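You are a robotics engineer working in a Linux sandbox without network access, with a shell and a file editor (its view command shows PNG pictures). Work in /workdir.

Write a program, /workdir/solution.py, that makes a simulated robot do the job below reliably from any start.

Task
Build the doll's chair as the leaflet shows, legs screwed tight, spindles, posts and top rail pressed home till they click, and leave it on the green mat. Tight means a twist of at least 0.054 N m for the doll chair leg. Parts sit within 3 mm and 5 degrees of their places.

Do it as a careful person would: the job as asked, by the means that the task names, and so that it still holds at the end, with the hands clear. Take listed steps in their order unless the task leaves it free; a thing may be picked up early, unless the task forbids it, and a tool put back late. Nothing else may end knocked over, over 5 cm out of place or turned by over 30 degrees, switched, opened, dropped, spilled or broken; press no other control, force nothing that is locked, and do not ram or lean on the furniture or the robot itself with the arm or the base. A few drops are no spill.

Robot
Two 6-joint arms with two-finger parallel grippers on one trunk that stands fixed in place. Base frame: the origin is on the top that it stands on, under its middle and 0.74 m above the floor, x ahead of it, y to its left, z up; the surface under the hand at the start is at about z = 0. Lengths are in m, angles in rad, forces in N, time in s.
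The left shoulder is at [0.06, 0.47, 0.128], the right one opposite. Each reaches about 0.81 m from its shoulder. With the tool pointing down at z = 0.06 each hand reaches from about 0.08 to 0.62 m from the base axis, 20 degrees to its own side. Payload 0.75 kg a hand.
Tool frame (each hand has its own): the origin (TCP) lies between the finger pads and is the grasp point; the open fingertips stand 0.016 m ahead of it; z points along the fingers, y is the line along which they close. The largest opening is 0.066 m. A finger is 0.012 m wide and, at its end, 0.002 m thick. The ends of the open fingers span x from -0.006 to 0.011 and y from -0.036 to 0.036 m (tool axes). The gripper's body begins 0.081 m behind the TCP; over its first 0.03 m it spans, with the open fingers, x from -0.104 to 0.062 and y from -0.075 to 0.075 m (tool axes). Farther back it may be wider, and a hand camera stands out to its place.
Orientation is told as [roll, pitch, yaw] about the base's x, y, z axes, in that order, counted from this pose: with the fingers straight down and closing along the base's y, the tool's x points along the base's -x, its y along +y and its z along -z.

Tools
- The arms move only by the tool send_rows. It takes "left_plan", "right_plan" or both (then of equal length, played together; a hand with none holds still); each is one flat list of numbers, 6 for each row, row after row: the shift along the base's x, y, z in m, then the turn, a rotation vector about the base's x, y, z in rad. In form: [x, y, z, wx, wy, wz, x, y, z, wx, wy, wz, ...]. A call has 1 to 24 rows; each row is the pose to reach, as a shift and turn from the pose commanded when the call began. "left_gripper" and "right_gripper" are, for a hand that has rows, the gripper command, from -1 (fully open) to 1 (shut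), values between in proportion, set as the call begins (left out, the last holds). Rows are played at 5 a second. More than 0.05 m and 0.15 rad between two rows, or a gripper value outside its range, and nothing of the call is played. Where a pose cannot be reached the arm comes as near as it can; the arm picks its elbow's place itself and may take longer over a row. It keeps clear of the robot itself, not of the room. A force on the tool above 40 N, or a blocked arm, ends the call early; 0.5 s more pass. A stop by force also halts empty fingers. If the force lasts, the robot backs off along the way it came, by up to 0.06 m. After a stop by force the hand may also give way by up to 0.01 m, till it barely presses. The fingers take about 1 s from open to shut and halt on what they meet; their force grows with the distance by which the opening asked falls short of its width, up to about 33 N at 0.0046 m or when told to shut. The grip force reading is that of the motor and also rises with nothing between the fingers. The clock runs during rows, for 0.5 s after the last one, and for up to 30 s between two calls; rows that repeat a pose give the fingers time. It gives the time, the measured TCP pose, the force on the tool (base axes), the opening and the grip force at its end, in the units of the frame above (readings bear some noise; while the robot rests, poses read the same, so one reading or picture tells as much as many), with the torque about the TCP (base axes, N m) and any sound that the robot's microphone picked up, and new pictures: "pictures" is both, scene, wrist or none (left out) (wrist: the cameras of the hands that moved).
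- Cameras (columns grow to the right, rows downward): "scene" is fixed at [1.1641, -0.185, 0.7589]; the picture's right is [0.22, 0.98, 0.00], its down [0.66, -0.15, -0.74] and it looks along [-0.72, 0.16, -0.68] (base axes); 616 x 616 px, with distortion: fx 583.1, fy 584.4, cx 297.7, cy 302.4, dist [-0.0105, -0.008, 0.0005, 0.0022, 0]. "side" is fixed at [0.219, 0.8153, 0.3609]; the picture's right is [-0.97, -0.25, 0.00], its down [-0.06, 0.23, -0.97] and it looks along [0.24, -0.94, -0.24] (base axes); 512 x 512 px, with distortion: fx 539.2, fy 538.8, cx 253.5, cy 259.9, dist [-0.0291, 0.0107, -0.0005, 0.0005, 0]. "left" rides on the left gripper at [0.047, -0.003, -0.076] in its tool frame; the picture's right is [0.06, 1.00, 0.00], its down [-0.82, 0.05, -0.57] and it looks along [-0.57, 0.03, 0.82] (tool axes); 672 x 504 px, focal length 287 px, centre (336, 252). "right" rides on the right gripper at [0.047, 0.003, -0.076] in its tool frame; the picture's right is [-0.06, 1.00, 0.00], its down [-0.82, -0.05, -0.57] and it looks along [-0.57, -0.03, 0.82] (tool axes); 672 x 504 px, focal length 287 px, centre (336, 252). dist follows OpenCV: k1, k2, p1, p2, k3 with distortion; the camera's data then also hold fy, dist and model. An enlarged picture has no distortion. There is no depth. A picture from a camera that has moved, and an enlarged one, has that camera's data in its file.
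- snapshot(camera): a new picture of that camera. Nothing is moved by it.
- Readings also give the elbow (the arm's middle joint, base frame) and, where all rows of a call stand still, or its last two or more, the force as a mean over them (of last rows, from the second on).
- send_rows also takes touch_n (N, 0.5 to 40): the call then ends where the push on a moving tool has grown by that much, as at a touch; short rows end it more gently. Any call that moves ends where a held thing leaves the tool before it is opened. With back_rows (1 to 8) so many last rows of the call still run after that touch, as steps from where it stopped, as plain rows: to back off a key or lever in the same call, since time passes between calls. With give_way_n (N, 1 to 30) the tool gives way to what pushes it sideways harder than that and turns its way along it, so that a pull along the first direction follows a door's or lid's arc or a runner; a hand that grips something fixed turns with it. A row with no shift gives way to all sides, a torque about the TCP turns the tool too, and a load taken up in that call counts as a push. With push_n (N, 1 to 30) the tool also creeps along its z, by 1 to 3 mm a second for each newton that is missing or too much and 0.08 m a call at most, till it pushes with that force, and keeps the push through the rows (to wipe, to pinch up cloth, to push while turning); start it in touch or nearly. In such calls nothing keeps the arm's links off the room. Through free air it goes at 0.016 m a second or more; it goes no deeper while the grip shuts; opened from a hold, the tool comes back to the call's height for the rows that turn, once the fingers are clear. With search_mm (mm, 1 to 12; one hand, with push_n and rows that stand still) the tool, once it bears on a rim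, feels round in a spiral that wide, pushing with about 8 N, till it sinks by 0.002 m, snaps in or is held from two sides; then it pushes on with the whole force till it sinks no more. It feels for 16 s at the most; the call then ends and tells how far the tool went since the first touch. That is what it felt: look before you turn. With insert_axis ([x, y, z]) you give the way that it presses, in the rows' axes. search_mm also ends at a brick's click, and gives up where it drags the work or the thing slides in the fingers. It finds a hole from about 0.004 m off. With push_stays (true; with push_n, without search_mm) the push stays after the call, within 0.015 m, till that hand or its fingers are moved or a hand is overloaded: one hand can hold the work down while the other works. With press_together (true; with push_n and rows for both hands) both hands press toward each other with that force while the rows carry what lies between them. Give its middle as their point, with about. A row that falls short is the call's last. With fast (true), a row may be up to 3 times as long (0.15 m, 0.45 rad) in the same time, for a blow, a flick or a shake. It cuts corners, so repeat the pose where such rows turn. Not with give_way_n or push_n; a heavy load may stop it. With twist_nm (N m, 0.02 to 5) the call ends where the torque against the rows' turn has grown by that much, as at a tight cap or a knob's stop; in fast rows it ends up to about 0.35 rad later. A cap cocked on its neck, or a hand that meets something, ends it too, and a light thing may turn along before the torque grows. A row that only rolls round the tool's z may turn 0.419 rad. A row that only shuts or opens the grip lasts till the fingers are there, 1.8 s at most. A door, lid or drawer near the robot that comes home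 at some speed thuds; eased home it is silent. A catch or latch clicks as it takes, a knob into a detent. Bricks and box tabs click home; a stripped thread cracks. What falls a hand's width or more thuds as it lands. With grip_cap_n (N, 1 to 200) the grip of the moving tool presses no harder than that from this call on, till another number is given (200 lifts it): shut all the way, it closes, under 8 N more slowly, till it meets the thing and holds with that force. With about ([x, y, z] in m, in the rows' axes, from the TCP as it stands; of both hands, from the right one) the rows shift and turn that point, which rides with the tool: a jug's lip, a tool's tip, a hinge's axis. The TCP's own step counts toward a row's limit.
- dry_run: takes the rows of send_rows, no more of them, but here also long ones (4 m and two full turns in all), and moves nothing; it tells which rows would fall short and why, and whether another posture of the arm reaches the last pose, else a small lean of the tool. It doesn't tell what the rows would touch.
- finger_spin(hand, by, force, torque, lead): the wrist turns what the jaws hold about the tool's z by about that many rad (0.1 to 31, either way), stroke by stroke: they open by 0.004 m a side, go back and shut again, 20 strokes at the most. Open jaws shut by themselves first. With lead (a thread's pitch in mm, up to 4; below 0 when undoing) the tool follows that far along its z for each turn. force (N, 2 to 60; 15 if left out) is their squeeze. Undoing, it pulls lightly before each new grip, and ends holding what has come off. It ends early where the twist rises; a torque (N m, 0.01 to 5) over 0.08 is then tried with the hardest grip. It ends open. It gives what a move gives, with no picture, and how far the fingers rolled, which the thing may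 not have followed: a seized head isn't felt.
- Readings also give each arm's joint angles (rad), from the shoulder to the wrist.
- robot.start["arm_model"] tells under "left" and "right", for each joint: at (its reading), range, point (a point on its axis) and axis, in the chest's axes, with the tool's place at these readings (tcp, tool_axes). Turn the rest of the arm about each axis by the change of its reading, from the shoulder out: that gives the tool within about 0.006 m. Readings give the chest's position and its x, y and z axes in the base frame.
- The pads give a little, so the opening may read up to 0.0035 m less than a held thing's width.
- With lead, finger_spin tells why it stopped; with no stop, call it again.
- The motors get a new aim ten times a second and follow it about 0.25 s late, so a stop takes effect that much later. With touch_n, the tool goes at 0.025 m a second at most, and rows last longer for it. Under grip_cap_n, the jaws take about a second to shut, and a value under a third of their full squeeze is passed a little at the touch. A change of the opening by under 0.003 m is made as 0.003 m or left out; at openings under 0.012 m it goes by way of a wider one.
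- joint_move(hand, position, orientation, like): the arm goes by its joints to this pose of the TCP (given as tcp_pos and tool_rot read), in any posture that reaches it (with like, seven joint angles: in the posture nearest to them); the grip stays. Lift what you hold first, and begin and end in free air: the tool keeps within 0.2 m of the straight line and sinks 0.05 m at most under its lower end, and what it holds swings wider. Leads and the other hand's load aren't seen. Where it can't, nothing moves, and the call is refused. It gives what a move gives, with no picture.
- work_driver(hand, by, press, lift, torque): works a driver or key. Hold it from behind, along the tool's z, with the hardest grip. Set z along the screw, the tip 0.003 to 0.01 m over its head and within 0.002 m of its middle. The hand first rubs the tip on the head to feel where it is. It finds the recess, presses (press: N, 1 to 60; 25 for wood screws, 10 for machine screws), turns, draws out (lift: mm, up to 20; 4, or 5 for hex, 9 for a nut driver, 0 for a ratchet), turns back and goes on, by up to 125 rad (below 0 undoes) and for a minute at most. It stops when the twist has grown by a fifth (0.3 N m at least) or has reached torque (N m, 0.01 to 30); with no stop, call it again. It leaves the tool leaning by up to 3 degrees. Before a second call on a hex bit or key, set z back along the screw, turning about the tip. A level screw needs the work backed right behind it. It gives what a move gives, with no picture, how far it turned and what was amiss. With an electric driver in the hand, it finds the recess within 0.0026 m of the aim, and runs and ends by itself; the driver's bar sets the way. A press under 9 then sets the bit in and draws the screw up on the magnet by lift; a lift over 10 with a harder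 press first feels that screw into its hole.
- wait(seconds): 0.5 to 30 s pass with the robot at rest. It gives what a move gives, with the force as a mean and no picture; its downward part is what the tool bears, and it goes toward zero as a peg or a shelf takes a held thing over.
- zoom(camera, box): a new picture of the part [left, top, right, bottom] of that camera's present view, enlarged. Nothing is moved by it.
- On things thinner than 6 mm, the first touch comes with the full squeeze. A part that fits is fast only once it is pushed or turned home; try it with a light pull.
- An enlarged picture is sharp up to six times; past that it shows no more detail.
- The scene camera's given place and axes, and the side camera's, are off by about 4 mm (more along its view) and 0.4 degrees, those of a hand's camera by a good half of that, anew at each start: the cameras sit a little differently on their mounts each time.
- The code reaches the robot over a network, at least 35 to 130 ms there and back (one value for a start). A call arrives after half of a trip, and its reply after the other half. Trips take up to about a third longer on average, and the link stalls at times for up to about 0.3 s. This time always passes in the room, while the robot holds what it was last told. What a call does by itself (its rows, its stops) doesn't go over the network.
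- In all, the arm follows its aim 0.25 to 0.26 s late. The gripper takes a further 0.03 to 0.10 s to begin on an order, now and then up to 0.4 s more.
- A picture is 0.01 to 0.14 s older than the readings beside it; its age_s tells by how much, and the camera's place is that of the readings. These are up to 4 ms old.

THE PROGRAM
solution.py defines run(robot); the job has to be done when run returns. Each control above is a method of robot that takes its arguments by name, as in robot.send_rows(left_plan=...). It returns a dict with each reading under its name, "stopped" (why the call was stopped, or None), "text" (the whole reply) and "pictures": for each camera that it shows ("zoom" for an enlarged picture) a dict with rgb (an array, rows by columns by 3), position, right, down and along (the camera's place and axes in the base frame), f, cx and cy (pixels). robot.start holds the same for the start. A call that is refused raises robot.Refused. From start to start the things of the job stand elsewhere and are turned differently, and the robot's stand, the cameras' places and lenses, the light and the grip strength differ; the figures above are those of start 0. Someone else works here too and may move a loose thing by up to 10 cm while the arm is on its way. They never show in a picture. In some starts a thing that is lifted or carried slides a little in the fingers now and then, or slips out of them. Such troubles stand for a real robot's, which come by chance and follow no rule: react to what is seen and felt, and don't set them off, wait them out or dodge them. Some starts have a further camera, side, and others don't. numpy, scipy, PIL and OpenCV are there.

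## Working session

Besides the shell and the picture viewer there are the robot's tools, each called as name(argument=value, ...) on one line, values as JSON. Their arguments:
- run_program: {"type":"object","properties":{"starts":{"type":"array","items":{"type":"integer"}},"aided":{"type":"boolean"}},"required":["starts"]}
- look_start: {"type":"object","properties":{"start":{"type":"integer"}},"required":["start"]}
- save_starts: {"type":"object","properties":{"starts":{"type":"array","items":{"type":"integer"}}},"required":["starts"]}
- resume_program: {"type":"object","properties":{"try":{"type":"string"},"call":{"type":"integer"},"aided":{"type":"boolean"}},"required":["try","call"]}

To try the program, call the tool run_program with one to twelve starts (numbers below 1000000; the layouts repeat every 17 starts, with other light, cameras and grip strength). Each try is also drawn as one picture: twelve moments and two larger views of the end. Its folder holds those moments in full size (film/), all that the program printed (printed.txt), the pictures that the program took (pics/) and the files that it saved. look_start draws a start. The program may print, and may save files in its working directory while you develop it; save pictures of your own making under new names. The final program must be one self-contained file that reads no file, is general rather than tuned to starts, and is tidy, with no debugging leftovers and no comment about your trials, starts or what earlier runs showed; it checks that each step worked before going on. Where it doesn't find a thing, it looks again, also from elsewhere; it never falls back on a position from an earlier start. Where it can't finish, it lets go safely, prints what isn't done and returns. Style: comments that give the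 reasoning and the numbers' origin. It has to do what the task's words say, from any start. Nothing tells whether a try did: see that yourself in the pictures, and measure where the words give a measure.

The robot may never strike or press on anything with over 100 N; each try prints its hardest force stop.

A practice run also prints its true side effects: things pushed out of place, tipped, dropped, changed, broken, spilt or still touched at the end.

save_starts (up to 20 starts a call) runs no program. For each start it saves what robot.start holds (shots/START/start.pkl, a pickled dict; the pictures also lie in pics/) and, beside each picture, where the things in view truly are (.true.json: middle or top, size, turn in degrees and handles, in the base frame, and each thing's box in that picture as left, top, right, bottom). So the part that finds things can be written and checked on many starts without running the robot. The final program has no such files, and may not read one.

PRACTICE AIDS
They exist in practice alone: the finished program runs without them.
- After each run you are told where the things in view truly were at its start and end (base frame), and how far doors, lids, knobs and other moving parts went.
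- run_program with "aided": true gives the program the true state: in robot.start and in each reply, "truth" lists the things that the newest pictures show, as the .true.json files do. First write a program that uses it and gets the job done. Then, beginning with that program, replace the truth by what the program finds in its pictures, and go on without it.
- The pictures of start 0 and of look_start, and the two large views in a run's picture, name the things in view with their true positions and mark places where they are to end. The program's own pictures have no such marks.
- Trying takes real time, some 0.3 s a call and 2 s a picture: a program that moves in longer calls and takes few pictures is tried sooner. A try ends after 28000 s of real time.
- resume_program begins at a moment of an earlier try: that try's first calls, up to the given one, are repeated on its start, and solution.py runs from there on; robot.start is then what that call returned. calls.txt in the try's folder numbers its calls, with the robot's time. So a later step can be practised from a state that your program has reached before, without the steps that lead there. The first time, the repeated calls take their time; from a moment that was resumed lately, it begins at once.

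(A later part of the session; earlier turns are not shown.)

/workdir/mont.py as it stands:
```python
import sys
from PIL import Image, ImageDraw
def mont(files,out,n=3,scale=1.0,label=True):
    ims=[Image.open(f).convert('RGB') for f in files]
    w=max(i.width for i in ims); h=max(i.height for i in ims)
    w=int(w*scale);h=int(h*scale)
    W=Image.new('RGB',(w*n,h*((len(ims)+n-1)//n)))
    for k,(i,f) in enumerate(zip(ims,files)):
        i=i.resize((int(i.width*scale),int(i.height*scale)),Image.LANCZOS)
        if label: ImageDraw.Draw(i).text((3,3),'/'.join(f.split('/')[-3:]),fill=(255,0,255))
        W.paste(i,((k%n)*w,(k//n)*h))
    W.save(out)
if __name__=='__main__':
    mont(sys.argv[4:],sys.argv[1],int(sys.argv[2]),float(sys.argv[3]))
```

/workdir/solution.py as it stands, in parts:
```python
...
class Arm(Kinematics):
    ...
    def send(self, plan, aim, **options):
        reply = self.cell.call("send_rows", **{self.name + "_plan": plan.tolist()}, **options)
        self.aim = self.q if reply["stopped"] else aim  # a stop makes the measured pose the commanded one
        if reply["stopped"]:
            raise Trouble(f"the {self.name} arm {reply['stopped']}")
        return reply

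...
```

run_program(starts=[55,72,89,106,140,174,191,208,225,242,259,276])

```text
start 55: the simulator could not run this start; take another

start 72: the program ran to its end; ended at 1669 s after 1186 calls; force stops 0; side effects: none; picture: runs/057_start72/film.png
truly, at the start (base frame, m): green mat top [0.432, -0.061, 0.005], turned -48.0 degrees; doll chair seat middle [0.432, -0.061, 0.016], turned -48.0 degrees; doll chair leg middle [0.747, -0.265, 0.074], turned 131.0 degrees; doll chair leg middle [0.688, -0.198, 0.074], turned 131.0 degrees; doll chair leg middle [0.691, -0.315, 0.074], turned 131.0 degrees; doll chair leg middle [0.631, -0.247, 0.074], turned 131.0 degrees; corner post middle [0.239, 0.07, 0.069], turned 124.0 degrees; thin spindle middle [0.322, 0.108, 0.069], turned 124.0 degrees; thin spindle middle [0.294, 0.149, 0.069], turned 124.0 degrees; thin spindle middle [0.205, 0.12, 0.069], turned 124.0 degrees; thin spindle middle [0.266, 0.191, 0.069], turned 124.0 degrees; thin spindle middle [0.238, 0.232, 0.069], turned 124.0 degrees; corner post middle [0.172, 0.17, 0.069], turned 124.0 degrees; top rail middle [0.557, -0.331, 0.021], turned -64.0 degrees; leaflet middle [0.208, -0.329, 0.133], turned 130.0 degrees; spindle tray middle [0.222, 0.131, 0.008], turned 124.0 degrees
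truly, at the end (base frame, m): green mat top [0.43, -0.064, 0.005], turned -48.0 degrees; doll chair seat middle [0.416, -0.045, 0.141], turned 36.0 degrees; doll chair leg middle [0.35, -0.043, 0.071], turned -82.0 degrees; doll chair leg middle [0.397, -0.118, 0.071], turned -24.0 degrees; doll chair leg middle [0.491, -0.05, 0.071], turned 36.0 degrees; doll chair leg middle [0.435, 0.018, 0.071], turned -103.0 degrees; corner post middle [0.447, 0.022, 0.205], turned 146.0 degrees; thin spindle middle [0.423, 0.018, 0.205], turned 137.0 degrees; thin spindle middle [0.384, 0.0, 0.205], turned 126.0 degrees; thin spindle middle [0.402, 0.01, 0.205], turned 127.0 degrees; thin spindle middle [0.354, -0.031, 0.205], turned 126.0 degrees; thin spindle middle [0.368, -0.014, 0.205], turned 127.0 degrees; corner post middle [0.343, -0.053, 0.205], turned -95.0 degrees; top rail middle [0.391, -0.01, 0.273], turned 35.0 degrees; leaflet middle [0.208, -0.329, 0.133], turned 130.0 degrees; leg tray middle [0.62, -0.299, 0.008], turned 131.0 degrees
The chair is built and stands on the mat.

start 89: the simulator could not run this start; take another

start 106: the program ran to its end; ended at 1862 s after 1261 calls; force stops 0; side effects: none; picture: runs/057_start106/film.png
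truly, at the start (base frame, m): green mat top [0.432, -0.061, 0.005], turned -48.0 degrees; doll chair seat middle [0.432, -0.061, 0.016], turned -48.0 degrees; doll chair leg middle [0.747, -0.265, 0.074], turned 131.0 degrees; doll chair leg middle [0.688, -0.198, 0.074], turned 131.0 degrees; doll chair leg middle [0.691, -0.315, 0.074], turned 131.0 degrees; doll chair leg middle [0.631, -0.247, 0.074], turned 131.0 degrees; corner post middle [0.239, 0.07, 0.069], turned 124.0 degrees; thin spindle middle [0.322, 0.108, 0.069], turned 124.0 degrees; thin spindle middle [0.294, 0.149, 0.069], turned 124.0 degrees; thin spindle middle [0.205, 0.12, 0.069], turned 124.0 degrees; thin spindle middle [0.266, 0.191, 0.069], turned 124.0 degrees; thin spindle middle [0.238, 0.232, 0.069], turned 124.0 degrees; corner post middle [0.172, 0.17, 0.069], turned 124.0 degrees; top rail middle [0.557, -0.331, 0.021], turned -64.0 degrees; spindle tray middle [0.222, 0.131, 0.008], turned 124.0 degrees; leaflet middle [0.21, -0.328, 0.133], turned 131.0 degrees
truly, at the end (base frame, m): green mat top [0.431, -0.061, 0.005], turned -48.0 degrees; doll chair seat middle [0.421, -0.043, 0.141], turned 35.0 degrees; doll chair leg middle [0.356, -0.039, 0.071], turned -109.0 degrees; doll chair leg middle [0.401, -0.115, 0.071], turned 35.0 degrees; doll chair leg middle [0.496, -0.049, 0.071], turned 45.0 degrees; doll chair leg middle [0.441, 0.02, 0.071], turned -105.0 degrees; corner post middle [0.453, 0.024, 0.205], turned 145.0 degrees; thin spindle middle [0.429, 0.02, 0.205], turned 136.0 degrees; thin spindle middle [0.39, 0.003, 0.205], turned 126.0 degrees; thin spindle middle [0.408, 0.013, 0.205], turned 136.0 degrees; thin spindle middle [0.36, -0.028, 0.205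], turned 127.0 degrees; thin spindle middle [0.374, -0.011, 0.205], turned 126.0 degrees; corner post middle [0.348, -0.05, 0.205], turned -94.0 degrees; top rail middle [0.396, -0.007, 0.273], turned 36.0 degrees; leaflet middle [0.21, -0.328, 0.133], turned 131.0 degrees; leg tray middle [0.62, -0.298, 0.008], turned 131.0 degrees
While standing the stool up: the fingers missed the seat
The chair is built and stands on the mat.

start 140: the program ran to its end; ended at 1753 s after 1207 calls; force stops 0; side effects: none; picture: runs/057_start140/film.png
truly, at the start (base frame, m): green mat top [0.432, -0.061, 0.005], turned -48.0 degrees; doll chair seat middle [0.432, -0.061, 0.016], turned -48.0 degrees; doll chair leg middle [0.747, -0.265, 0.074], turned 131.0 degrees; doll chair leg middle [0.688, -0.198, 0.074], turned 131.0 degrees; doll chair leg middle [0.691, -0.315, 0.074], turned 131.0 degrees; doll chair leg middle [0.631, -0.247, 0.074], turned 131.0 degrees; corner post middle [0.239, 0.07, 0.069], turned 124.0 degrees; thin spindle middle [0.322, 0.108, 0.069], turned 124.0 degrees; thin spindle middle [0.294, 0.149, 0.069], turned 124.0 degrees; thin spindle middle [0.205, 0.12, 0.069], turned 124.0 degrees; thin spindle middle [0.266, 0.191, 0.069], turned 124.0 degrees; thin spindle middle [0.238, 0.232, 0.069], turned 124.0 degrees; corner post middle [0.172, 0.17, 0.069], turned 124.0 degrees; top rail middle [0.557, -0.331, 0.021], turned -64.0 degrees; leaflet middle [0.207, -0.325, 0.133], turned 130.0 degrees; spindle tray middle [0.222, 0.131, 0.008], turned 124.0 degrees
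truly, at the end (base frame, m): green mat top [0.43, -0.062, 0.005], turned -48.0 degrees; doll chair seat middle [0.42, -0.041, 0.141], turned 35.0 degrees; doll chair leg middle [0.354, -0.038, 0.071], turned -106.0 degrees; doll chair leg middle [0.4, -0.114, 0.071], turned 22.0 degrees; doll chair leg middle [0.495, -0.047, 0.071], turned 41.0 degrees; doll chair leg middle [0.439, 0.022, 0.071], turned -105.0 degrees; corner post middle [0.451, 0.025, 0.205], turned 155.0 degrees; thin spindle middle [0.427, 0.021, 0.205], turned 137.0 degrees; thin spindle middle [0.388, 0.004, 0.205], turned 126.0 degrees; thin spindle middle [0.406, 0.014, 0.205], turned 126.0 degrees; thin spindle middle [0.358, -0.027, 0.205], turned 126.0 degrees; thin spindle middle [0.372, -0.01, 0.205], turned 120.0 degrees; corner post middle [0.347, -0.048, 0.205], turned -107.0 degrees; top rail middle [0.395, -0.005, 0.273], turned 35.0 degrees; leaflet middle [0.207, -0.325, 0.133], turned 130.0 degrees; leg tray middle [0.619, -0.299, 0.008], turned 132.0 degrees
The chair is built and stands on the mat.

start 174: the simulator could not run this start; take another

start 191: the simulator could not run this start; take another

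start 208: the simulator could not run this start; take another

start 225: the simulator could not run this start; take another

start 242: the simulator could not run this start; take another

start 259: the simulator could not run this start; take another

start 276: the simulator could not run this start; take another
```

View /workdir/runs/057_start106/film.png

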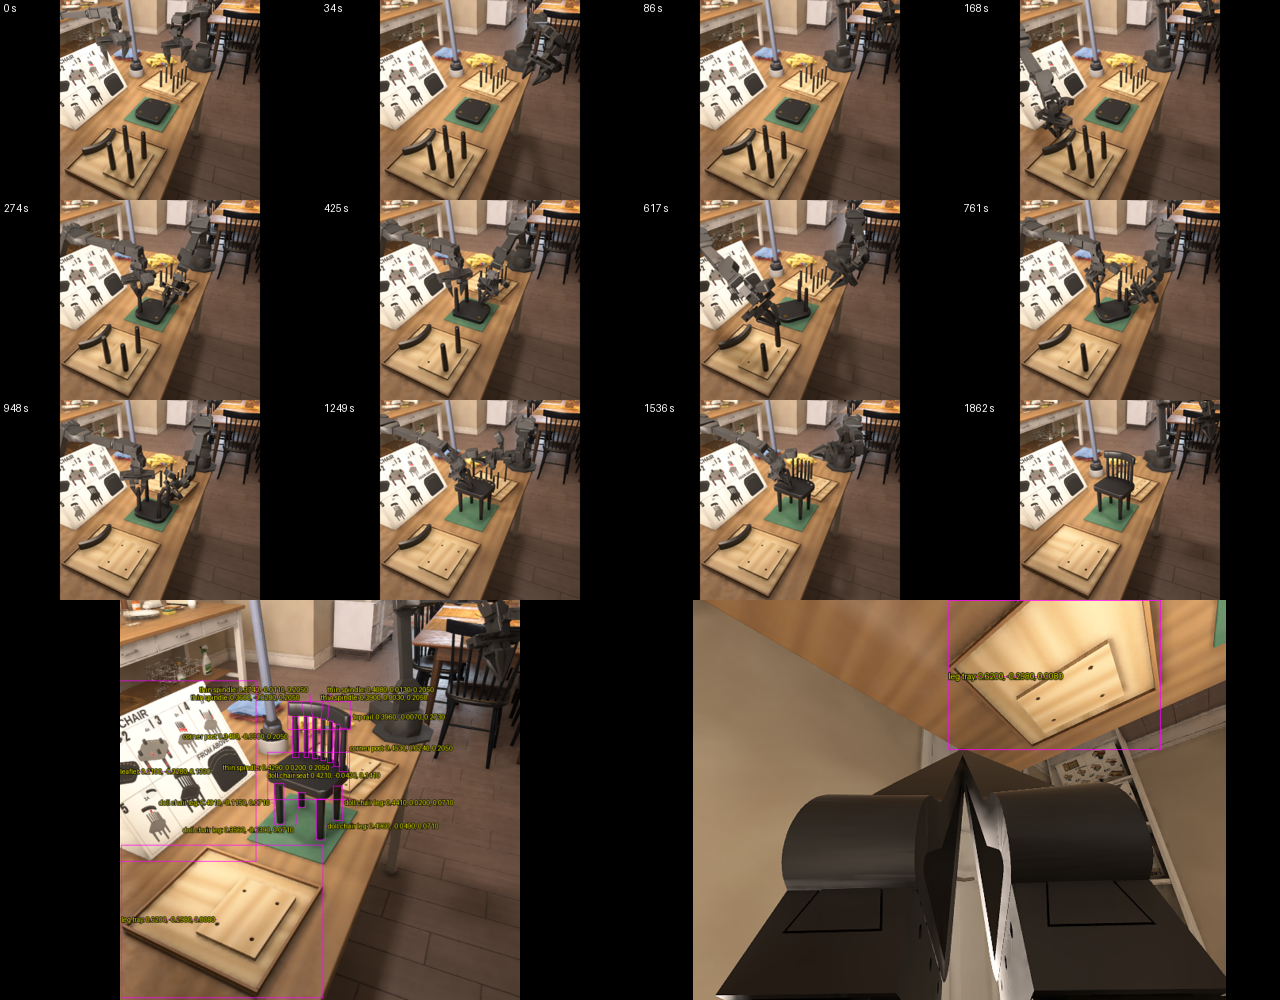

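```bash
cd /workdir; grep -n "missed the" solution.py; sed -n 2085,2135p solution.py; sed -n 2275,2325p solution.py; ls runs/057_start106/pics | wc -l; ls runs/057_start106/pics | head -5; ls runs/057_start106/film
```

```text
434:            raise Trouble(f"the fingers missed the {part.name}")
1891:            raise Trouble("the fingertips missed the seat")
        """Bring the other arm to watch while one makes a move."""
        back = inv(self.seat.T)
        work = [part.balls(T @ back @ part.T) for part in self.work for T in move.path]
        postures = [move.arm.posture(T @ move.grip) for T in [self.seat.T] + move.path]
        self.watch(self.other(move.arm), {self.seat: apply(move.path[-1], INSERTS)}, postures[-1],
                   busy=work + [move.arm.balls(q) for q in postures])

    def hangs(self):
        """Whether the work is seen in the hand that holds it. Corrects its place."""
        seat, pictures = self.seat, self.look_at_work()
        for spread in (1, 3):
            T, quality = self.fit(self.work, seat.T, spread * floating(seat.T, 0.005, 0.04), pictures)
            if quality.mean() > 0.42:
                seat.T = T
                return True
        return False

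    def take_work(self, move):
        arm, seat = move.arm, self.seat
        self.approach(arm, seat.T @ move.grip @ WIDE_BACK, move.part.width + 0.028)
        if not (self.place_work(self.look_at_work()) if seat.parent is None else self.hangs()):
            raise Trouble("the seat is not where it was")
        arm.glide(seat.T @ move.grip, 0.008)
        arm.settle(seat.T @ move.grip, tolerance=0.001, tries=4)
        arm.take(move.part, 200)
        seat.attach(arm)

    def leave_work(self, move):
        move.arm.bias = move.arm.unloaded  # what it has learnt since is the sag under the load
        move.arm.relax()
        self.release(move.arm, 0.028, WIDE_BACK)

    def carry_work(self, move):
        arm, grip = move.arm, inv(self.seat.local)
        arm.glide(move.path[0] @ grip, 0.004)
        arm.glide([T @ grip for T in move.path[1:-1]], 0.012)
        if not arm.holds():
            raise Trouble("the work slipped out of the fingers")

    def set_down(self, move):
        arm, seat = move.arm, self.seat
        if not self.hangs():
            raise Trouble("the work does not hang as it should")
        arm.glide(shifted(move.path[-1] @ inv(seat.local), -EZ * 0.002), 0.003, free=False)
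        seat.parent, seat.local = None, move.path[-1]
        self.leave_work(move)
        if not self.place_work(self.look_at_work(), arm.T[:3, 3]):
            raise Trouble("the seat is not where it should be")

    def move_work(self, arms, grips, goals):
        move = self.plan_move(arms, grips, goals)
        a hand that points straight down cannot reach it, or the left hand finds no room beside it."""
        off = heading(T[:3, :3] @ insert) - heading(self.right.shoulder - T[:3, 3]) - 0.1
        return float(np.clip(1 - (wrap(off) / 1.15) ** 2, 0.01, 1))

    def turn_seat(self, merit):
        """Turn the upturned seat to a pose of greater merit."""
        self.locate([self.mat])
        poses = [(upturned_seat(*self.mat.T[:2, 3], heading(self.seat.T[:3, 0]) + turn), turn) for turn in wrap(ROUND)]
        self.move_work([self.right], self.leg_grips(), [(T, merit(T) * (1 - 0.03 * abs(turn))) for T, turn in poses])

    def standing(self):
        """Poses in which the chair may stand, with their merit. The left hand reaches all the holes only
        if the back faces it and is as near as the mat allows."""
        towards = heading(self.left.shoulder - self.mat.T[:3, 3])
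        place = np.r_[self.mat.T[:2, 3], MAT_TOP + STOOL_HEIGHT - SEAT_SIZE[2] / 2] + 0.025 * level(towards)
        return [(pose(place, rot(EZ * (towards - np.pi / 2 + off))), 1 - 2 * abs(off)) for off in (0, 0.13, -0.13)]

    def plan_rolls(self):
        """Poses in which the right hand can hold the upturned stool out, each with the left hand's move
        from there to a standing pose; the best last."""
        seat, now, rolls = self.seat, self.seat.T, []
        nearer = -level(heading(self.mat.T[:3, 3] - self.right.shoulder))
        for yaw, shift, height in itertools.product(ROUND, (0.06, 0.02), (0.13, 0.1)):
            seat.T = T = shifted(upturned_seat(*self.mat.T[:2, 3], yaw), nearer * shift + EZ * height)
            least = 0.7 * max([roll.rating for _, roll in rolls], default=0)
            if self.plan_move([self.right], self.leg_grips(), [(T, 1)], 0.4):
                roll = self.plan_move([self.left], self.edge_grips(), self.standing(), least)
                rolls += [(T, roll)] if roll else []
        seat.T = now
        return sorted(rolls, key=lambda r: r[1].rating)

    def stand_up(self):
        """No one grip can turn the stool over, as the hand would end inside the table. So the right hand
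        holds it up by a leg, and the left takes it by the seat's edge and rolls it over."""
        self.locate([self.mat])
        rolls = self.plan_rolls()
        for _ in range(3 if rolls else 0):
            wanted, top = rolls[-1]
            lifts = ((self.plan_move([self.right], self.leg_grips(), [(T, 1)], 0.3), roll)
                     for T, roll in rolls[::-1] if roll.rating > 0.7 * top.rating)
            lift, roll = next((pair for pair in lifts if pair[0]), (None, None))
            if lift:
                break
            self.turn_seat(lambda T: 0.51 + 0.49 * T[:3, 0] @ wanted[:3, 0])
        else:
            raise Trouble("no way to turn the stool over")
        self.stand_by(lift)
        self.take_work(lift)
        self.carry_work(lift)
        self.take_work(roll)
        self.leave_work(lift)
512
000_left.json
000_left.png
000_right.json
000_right.png
000_scene.json
00_0s.png
01_34s.png
02_86s.png
03_168s.png
04_274s.png
05_425s.png
06_617s.png
07_761s.png
08_948s.png
09_1249s.png
10_1536s.png
11_1862s.png
```

```bash
cd /workdir; sed -n 415,440p solution.py; awk '$2>965 && $2<1200' runs/057_start106/calls.txt | tr '\n' ';' | sed 's/ s / /g; s/send_rows/R/g; s/zoom/Z/g'; echo; ls runs/057_start106/pics/*.png | sed 's#.*/##' | tr '\n' ' ' | cut -c1-3500; cat runs/057_start106/pics/$(ls runs/057_start106/pics | grep json | sed -n 150p) | head -c 600
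```

```text
    def relax(self):
        """Aim at the middle of the friction bands: from their edges the joints creep by up to 10 mm."""
        middle = (self.lag(self.q, np.ones(6)) + self.lag(self.q, -np.ones(6))) / 2
        self.command([np.where(STICKY, self.q - middle, self.aim)])

    def jaws(self, opening, force=200):
        """Options of a move that opens the fingers to a width, or shuts them (0) with a force."""
        return {self.name + "_gripper": float(np.clip(1 - opening / 0.033, -1, 1)), "grip_cap_n": force}

    def grip(self, opening, force=200, rows=4):
        return self.command([self.aim] * rows, **self.jaws(opening, force))

    def take(self, part, force, pressing=False):
        """Shut the fingers on a part. If they are pressing on the table, they slide along it under the part."""
        if not pressing:
            self.relax()
        self.grip(0, force, 6)
        self.grasp, self.unloaded = self.opening, self.bias.copy()
        if abs(self.opening - part.across(inv(part.T) @ self.T)) > 0.005:
            raise Trouble(f"the fingers missed the {part.name}")

    def holds(self):
        return abs(self.opening - self.grasp) < 0.004

    def lean(self, point, force):
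        """Change of the aim at which the springy joints push with a force at a point."""
673 967.6 R;674 968.4 R;675 969.2 R;676 970.0 R;677 970.8 R;678 971.6 R;679 973.0 R;680 974.3 R;681 975.9 R;682 977.3 R;683 978.5 R;684 979.2 R;685 981.9 R;686 982.6 R;687 983.5 R;688 984.2 R;689 985.1 R;690 986.4 R;691 987.8 R;692 989.3 R;693 990.5 R;694 991.6 R;695 992.5 R;696 995.0 R;697 995.8 R;698 996.6 R;699 997.4 R;700 998.2 R;701 999.8 R;702 1001.6 R;703 1003.8 R;704 1003.9 Z;705 1022.0 R;706 1026.7 R;707 1026.8 Z;708 1026.8 Z;709 1029.8 R;710 1031.0 R;711 1031.8 R;712 1034.0 R;713 1036.4 R;714 1041.9 R;715 1043.2 R;716 1048.7 R;717 1051.3 R;718 1051.3 Z;719 1051.4 Z;720 1051.5 Z;721 1054.7 R;722 1055.9 R;723 1057.1 R;724 1058.3 R;725 1059.5 R;726 1060.3 R;727 1062.9 R;728 1064.9 R;729 1065.7 joint_move;730 1067.7 R;731 1068.5 joint_move;732 1075.7 R;733 1078.3 R;734 1078.4 Z;735 1078.5 Z;736 1079.8 R;737 1085.2 R;738 1088.6 R;739 1088.7 Z;740 1088.8 Z;741 1091.7 R;742 1092.5 R;743 1094.2 R;744 1097.2 R;745 1097.3 Z;746 1097.4 Z;747 1098.8 R;748 1103.4 R;749 1103.5 Z;750 1103.6 Z;751 1103.7 Z;752 1103.9 Z;753 1104.1 Z;754 1104.5 Z;755 1125.0 R;756 1129.5 R;757 1129.6 Z;758 1129.7 Z;759 1129.7 Z;760 1132.7 R;761 1134.0 R;762 1135.2 R;763 1136.4 R;764 1137.6 R;765 1138.5 R;766 1140.6 R;767 1143.1 R;768 1148.5 R;769 1151.9 R;770 1156.6 R;771 1156.7 Z;772 1156.8 Z;773 1156.9 Z;774 1160.0 R;775 1161.2 R;776 1162.0 R;777 1164.2 R;778 1165.0 R;779 1166.8 R;780 1170.0 R;781 1173.2 R;782 1174.8 R;783 1180.2 R;784 1185.6 R;785 1188.8 R;786 1188.9 Z;787 1189.0 Z;788 1191.7 R;789 1192.5 R;790 1194.7 R;791 1197.9 R;792 1198.0 Z;793 1198.1 Z;794 1198.3 Z;
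000_left.png 000_right.png 000_scene.png 000_side.png 009_scene.png 010_zoom.png 011_scene.png 012_zoom.png 013_zoom.png 014_zoom.png 015_scene.png 016_zoom.png 017_scene.png 018_zoom.png 019_zoom.png 020_zoom.png 022_zoom.png 023_zoom.png 027_zoom.png 030_zoom.png 032_zoom.png 035_zoom.png 037_zoom.png 039_zoom.png 042_zoom.png 046_zoom.png 049_zoom.png 052_zoom.png 057_zoom.png 058_zoom.png 059_zoom.png 063_zoom.png 066_zoom.png 070_zoom.png 073_zoom.png 075_zoom.png 078_zoom.png 082_zoom.png 086_zoom.png 089_zoom.png 092_zoom.png 094_zoom.png 095_zoom.png 096_zoom.png 097_zoom.png 098_zoom.png 1019_zoom.png 1022_zoom.png 1023_zoom.png 1031_zoom.png 1032_zoom.png 1033_zoom.png 1040_zoom.png 1041_zoom.png 1042_zoom.png 1055_zoom.png 1056_zoom.png 1057_zoom.png 1076_zoom.png 1079_zoom.png 1080_zoom.png 1089_zoom.png 1090_zoom.png 1091_zoom.png 1095_zoom.png 1096_zoom.png 1097_zoom.png 1108_zoom.png 1109_zoom.png 1110_zoom.png 111_zoom.png 1132_zoom.png 1134_zoom.png 1135_zoom.png 1149_zoom.png 1150_zoom.png 1151_zoom.png 1159_zoom.png 115_zoom.png 1160_zoom.png 1161_zoom.png 116_zoom.png 1174_zoom.png 1175_zoom.png 1176_zoom.png 1197_zoom.png 1201_zoom.png 1202_zoom.png 1211_zoom.png 1212_zoom.png 1213_zoom.png 1222_zoom.png 1223_zoom.png 1224_zoom.png 1236_zoom.png 1237_zoom.png 1238_zoom.png 125_zoom.png 1263_zoom.png 1264_zoom.png 1265_zoom.png 126_zoom.png 1270_zoom.png 1272_zoom.png 1273_zoom.png 127_zoom.png 1285_zoom.png 1286_zoom.png 1287_zoom.png 1305_zoom.png 1306_zoom.png 1307_zoom.png 1325_zoom.png 1326_zoom.png 139_zoom.png 140_zoom.png 141_zoom.png 153_zoom.png 154_zoom.png 241_zoom.png 245_zoom.png 246_zoom.png 247_zoom.png 255_zoom.png 256_zoom.png 257_zoom.png 262_zoom.png 263_zoom.png 264_zoom.png 265_zoom.png 267_zoom.png 268_zoom.png 276_zoom.png 277_zoom.png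 278_zoom.png 287_zoom.png 288_zoom.png 289_zoom.png 298_zoom.png 299_zoom.png 400_zoom.png 404_zoom.png 405_zoom.png 406_zoom.png 414_zoom.png 415_zoom.png 416_zoom.png 421_zoom.png 422_zoom.png 423_zoom.png 424_zoom.png 427_zoom.png 428_zoom.png 429_zoom.png 438_zoom.png 439_zoom.png 440_zoom.png 445_zoom.png 446_zoom.png 447_zoom.png 448_zoom.png 451_zoom.png 452_zoom.png 462_zoom.png 463_zoom.png 464_zoom.png 475_zoom.png 476_zoom.png 477_zoom.png 488_zoom.png 489_zoom.png 578_zoom.png 582_zoom.png 583_zoom.png 584_zoom.png 592_zoom.png 593_zoom.png 594_zoom.png 599_zoom.png 600_zoom.png 601_zoom.png 602_zoom.png 606_zoom.png 607_zoom.png 619_zoom.png 620_zoom.png 621_zoom.png 630_zoom.png 631_zoom.png 632_zoom.png 645_zoom.png 646_zoom.png 758_zoom.png 761_zoom.png 762_zoom.png 773_zoom.png 774_zoom.png 775_zoom.png 789_zoom.png 790_zoom.png 794_zoom.png 795_zoom.png 800_zoom.png 801_zoom.png 804_zoom.png 805_zoom.png 806_zoom.png 807_zoom.png 808_zoom.png 809_zoom.png 813_zoom.png 814_zoom.png 815_zoom.png 827_zoom.png 828_zoom.png 829_zoom.png 843_zoom.png 844_zoom.png 849_zoom.png 850_zoom.png 851_zoom.png 855_zoom.png 856_zoom.png 867_zoom.png 868_zoom.png 869_zoom.png 874_zoom.png 875_zoom.png 876_zoom.png 888_zoom.png 889_zoom.png 890_zoom.png 908_zoom.png 911_zoom.png 912_zoom.png 919_zoom.png 920_zoom.png 921_zoom.png 930_zoom.png 931_zoom.png 932_zoom.png 945_zoom.png 946_zoom.png 947_zoom.png 966_zoom.png 968_zoom.png 969_zoom.png 977_zoom.png 978_zoom.png 979_zoom.png 983_zoom.png 984_zoom.png 985_zoom.png 997_zoom.png 998_zoom.png 999_zoom.png 
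{"position": [0.3528, -0.1054, 0.2732], "right": [-0.9961, 0.0809, -0.0351], "down": [0.0447, 0.8062, 0.59], "along": [0.076, 0.5862, -0.8066], "f": 392.1, "cx": 449.4, "cy": 344.2, "age_s": 0.121}
```

```bash
cd /workdir; rm -f view/a.png; python3 - <<'E'
from PIL import Image, ImageDraw
ns=[761,762,773,774,775,789,790,794,795,813,827,828]
S=440;n=4
W=Image.new('RGB',(S*n,S*3))
for k,i in enumerate(ns):
    im=Image.open(f'runs/057_start106/pics/{i}_zoom.png').convert('RGB'); im.thumbnail((S,S))
    ImageDraw.Draw(im).text((3,3),str(i),fill=(255,0,255)); W.paste(im,((k%n)*S,(k//n)*S))
W.save('view/a.png')
E
```

```text
(no output)
```

View /workdir/view/a.png

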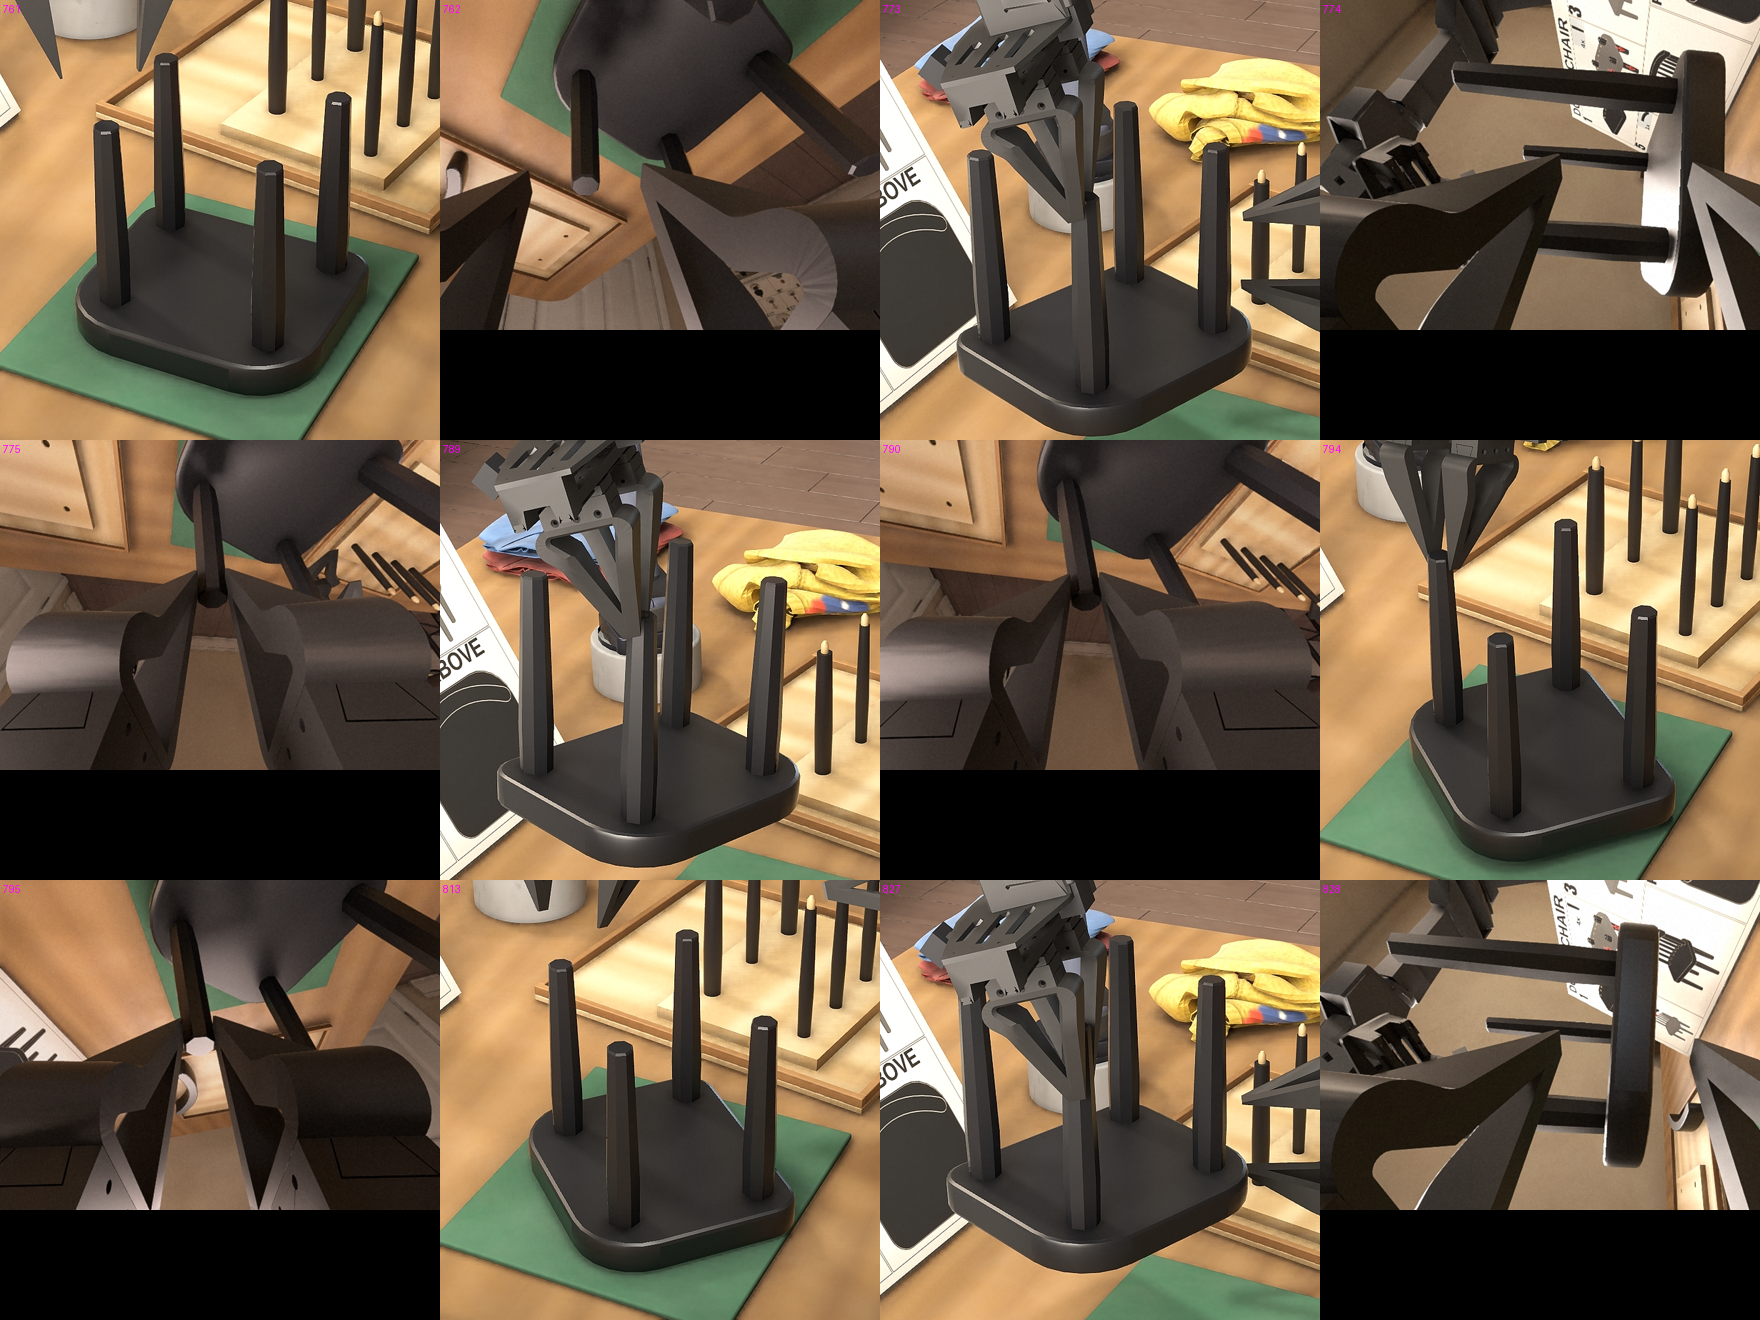

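```bash
cd /workdir; rm -f view/a.png; python3 mont.py view/a.png 3 1.0 runs/057_start72/film/11_*.png runs/057_start106/film/11_*.png runs/057_start140/film/11_*.png; cmp solution.py runs/057_start72/solution.py && cmp solution.py old/solution_055.py && echo "file = tested file"; python3 -m py_compile solution.py && echo compiles; grep -n -E "^import|^from" solution.py; echo "file access / truth / trial words:"; grep -n -i -E "\bopen\(|pickle|np\.load|imread|imwrite|\.save\(|truth|aided|\btrial|debug|start [0-9]" solution.py
```

```text
file = tested file
compiles
14:import collections
15:import copy
16:import functools
17:import itertools
19:import cv2
20:import numpy as np
21:from scipy.optimize import least_squares
22:from scipy.spatial import ConvexHull
23:from scipy.spatial.transform import Rotation
file access / truth / trial words:
792:        def support(trials, width):
793:            gaps = offsets - ((trials - x) @ slopes.T)[..., None]
796:        def best(trials, width, keep):
797:            score = support(trials, width).max(-1) @ votes - 0.5 * (trials ** 2).sum(1)
798:            return trials[np.argsort(-score)[:keep]]
801:        trials = best(np.vstack([x, x + (1.1, 0.15, 0)[stage] * scatter]), widths, 14)
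804:            weights = support(trials, width)
807:            trials = x + np.linalg.solve(normal, ((weights * offsets).sum(-1) @ slopes - x)[..., None])[..., 0]
808:        trials = best(trials, np.full(len(widths), 1.2), 1)
809:        hits = support(trials, np.full(len(widths), 2.0))[0].max(-1)
810:        x = trials[0]
```

View /workdir/view/a.png

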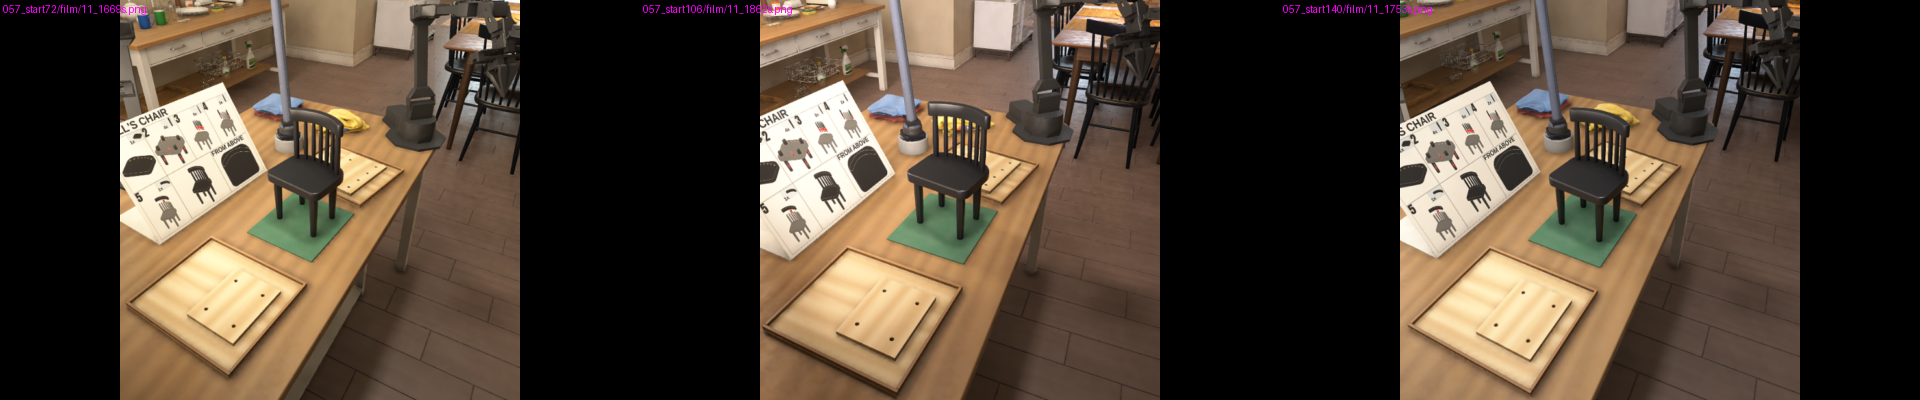

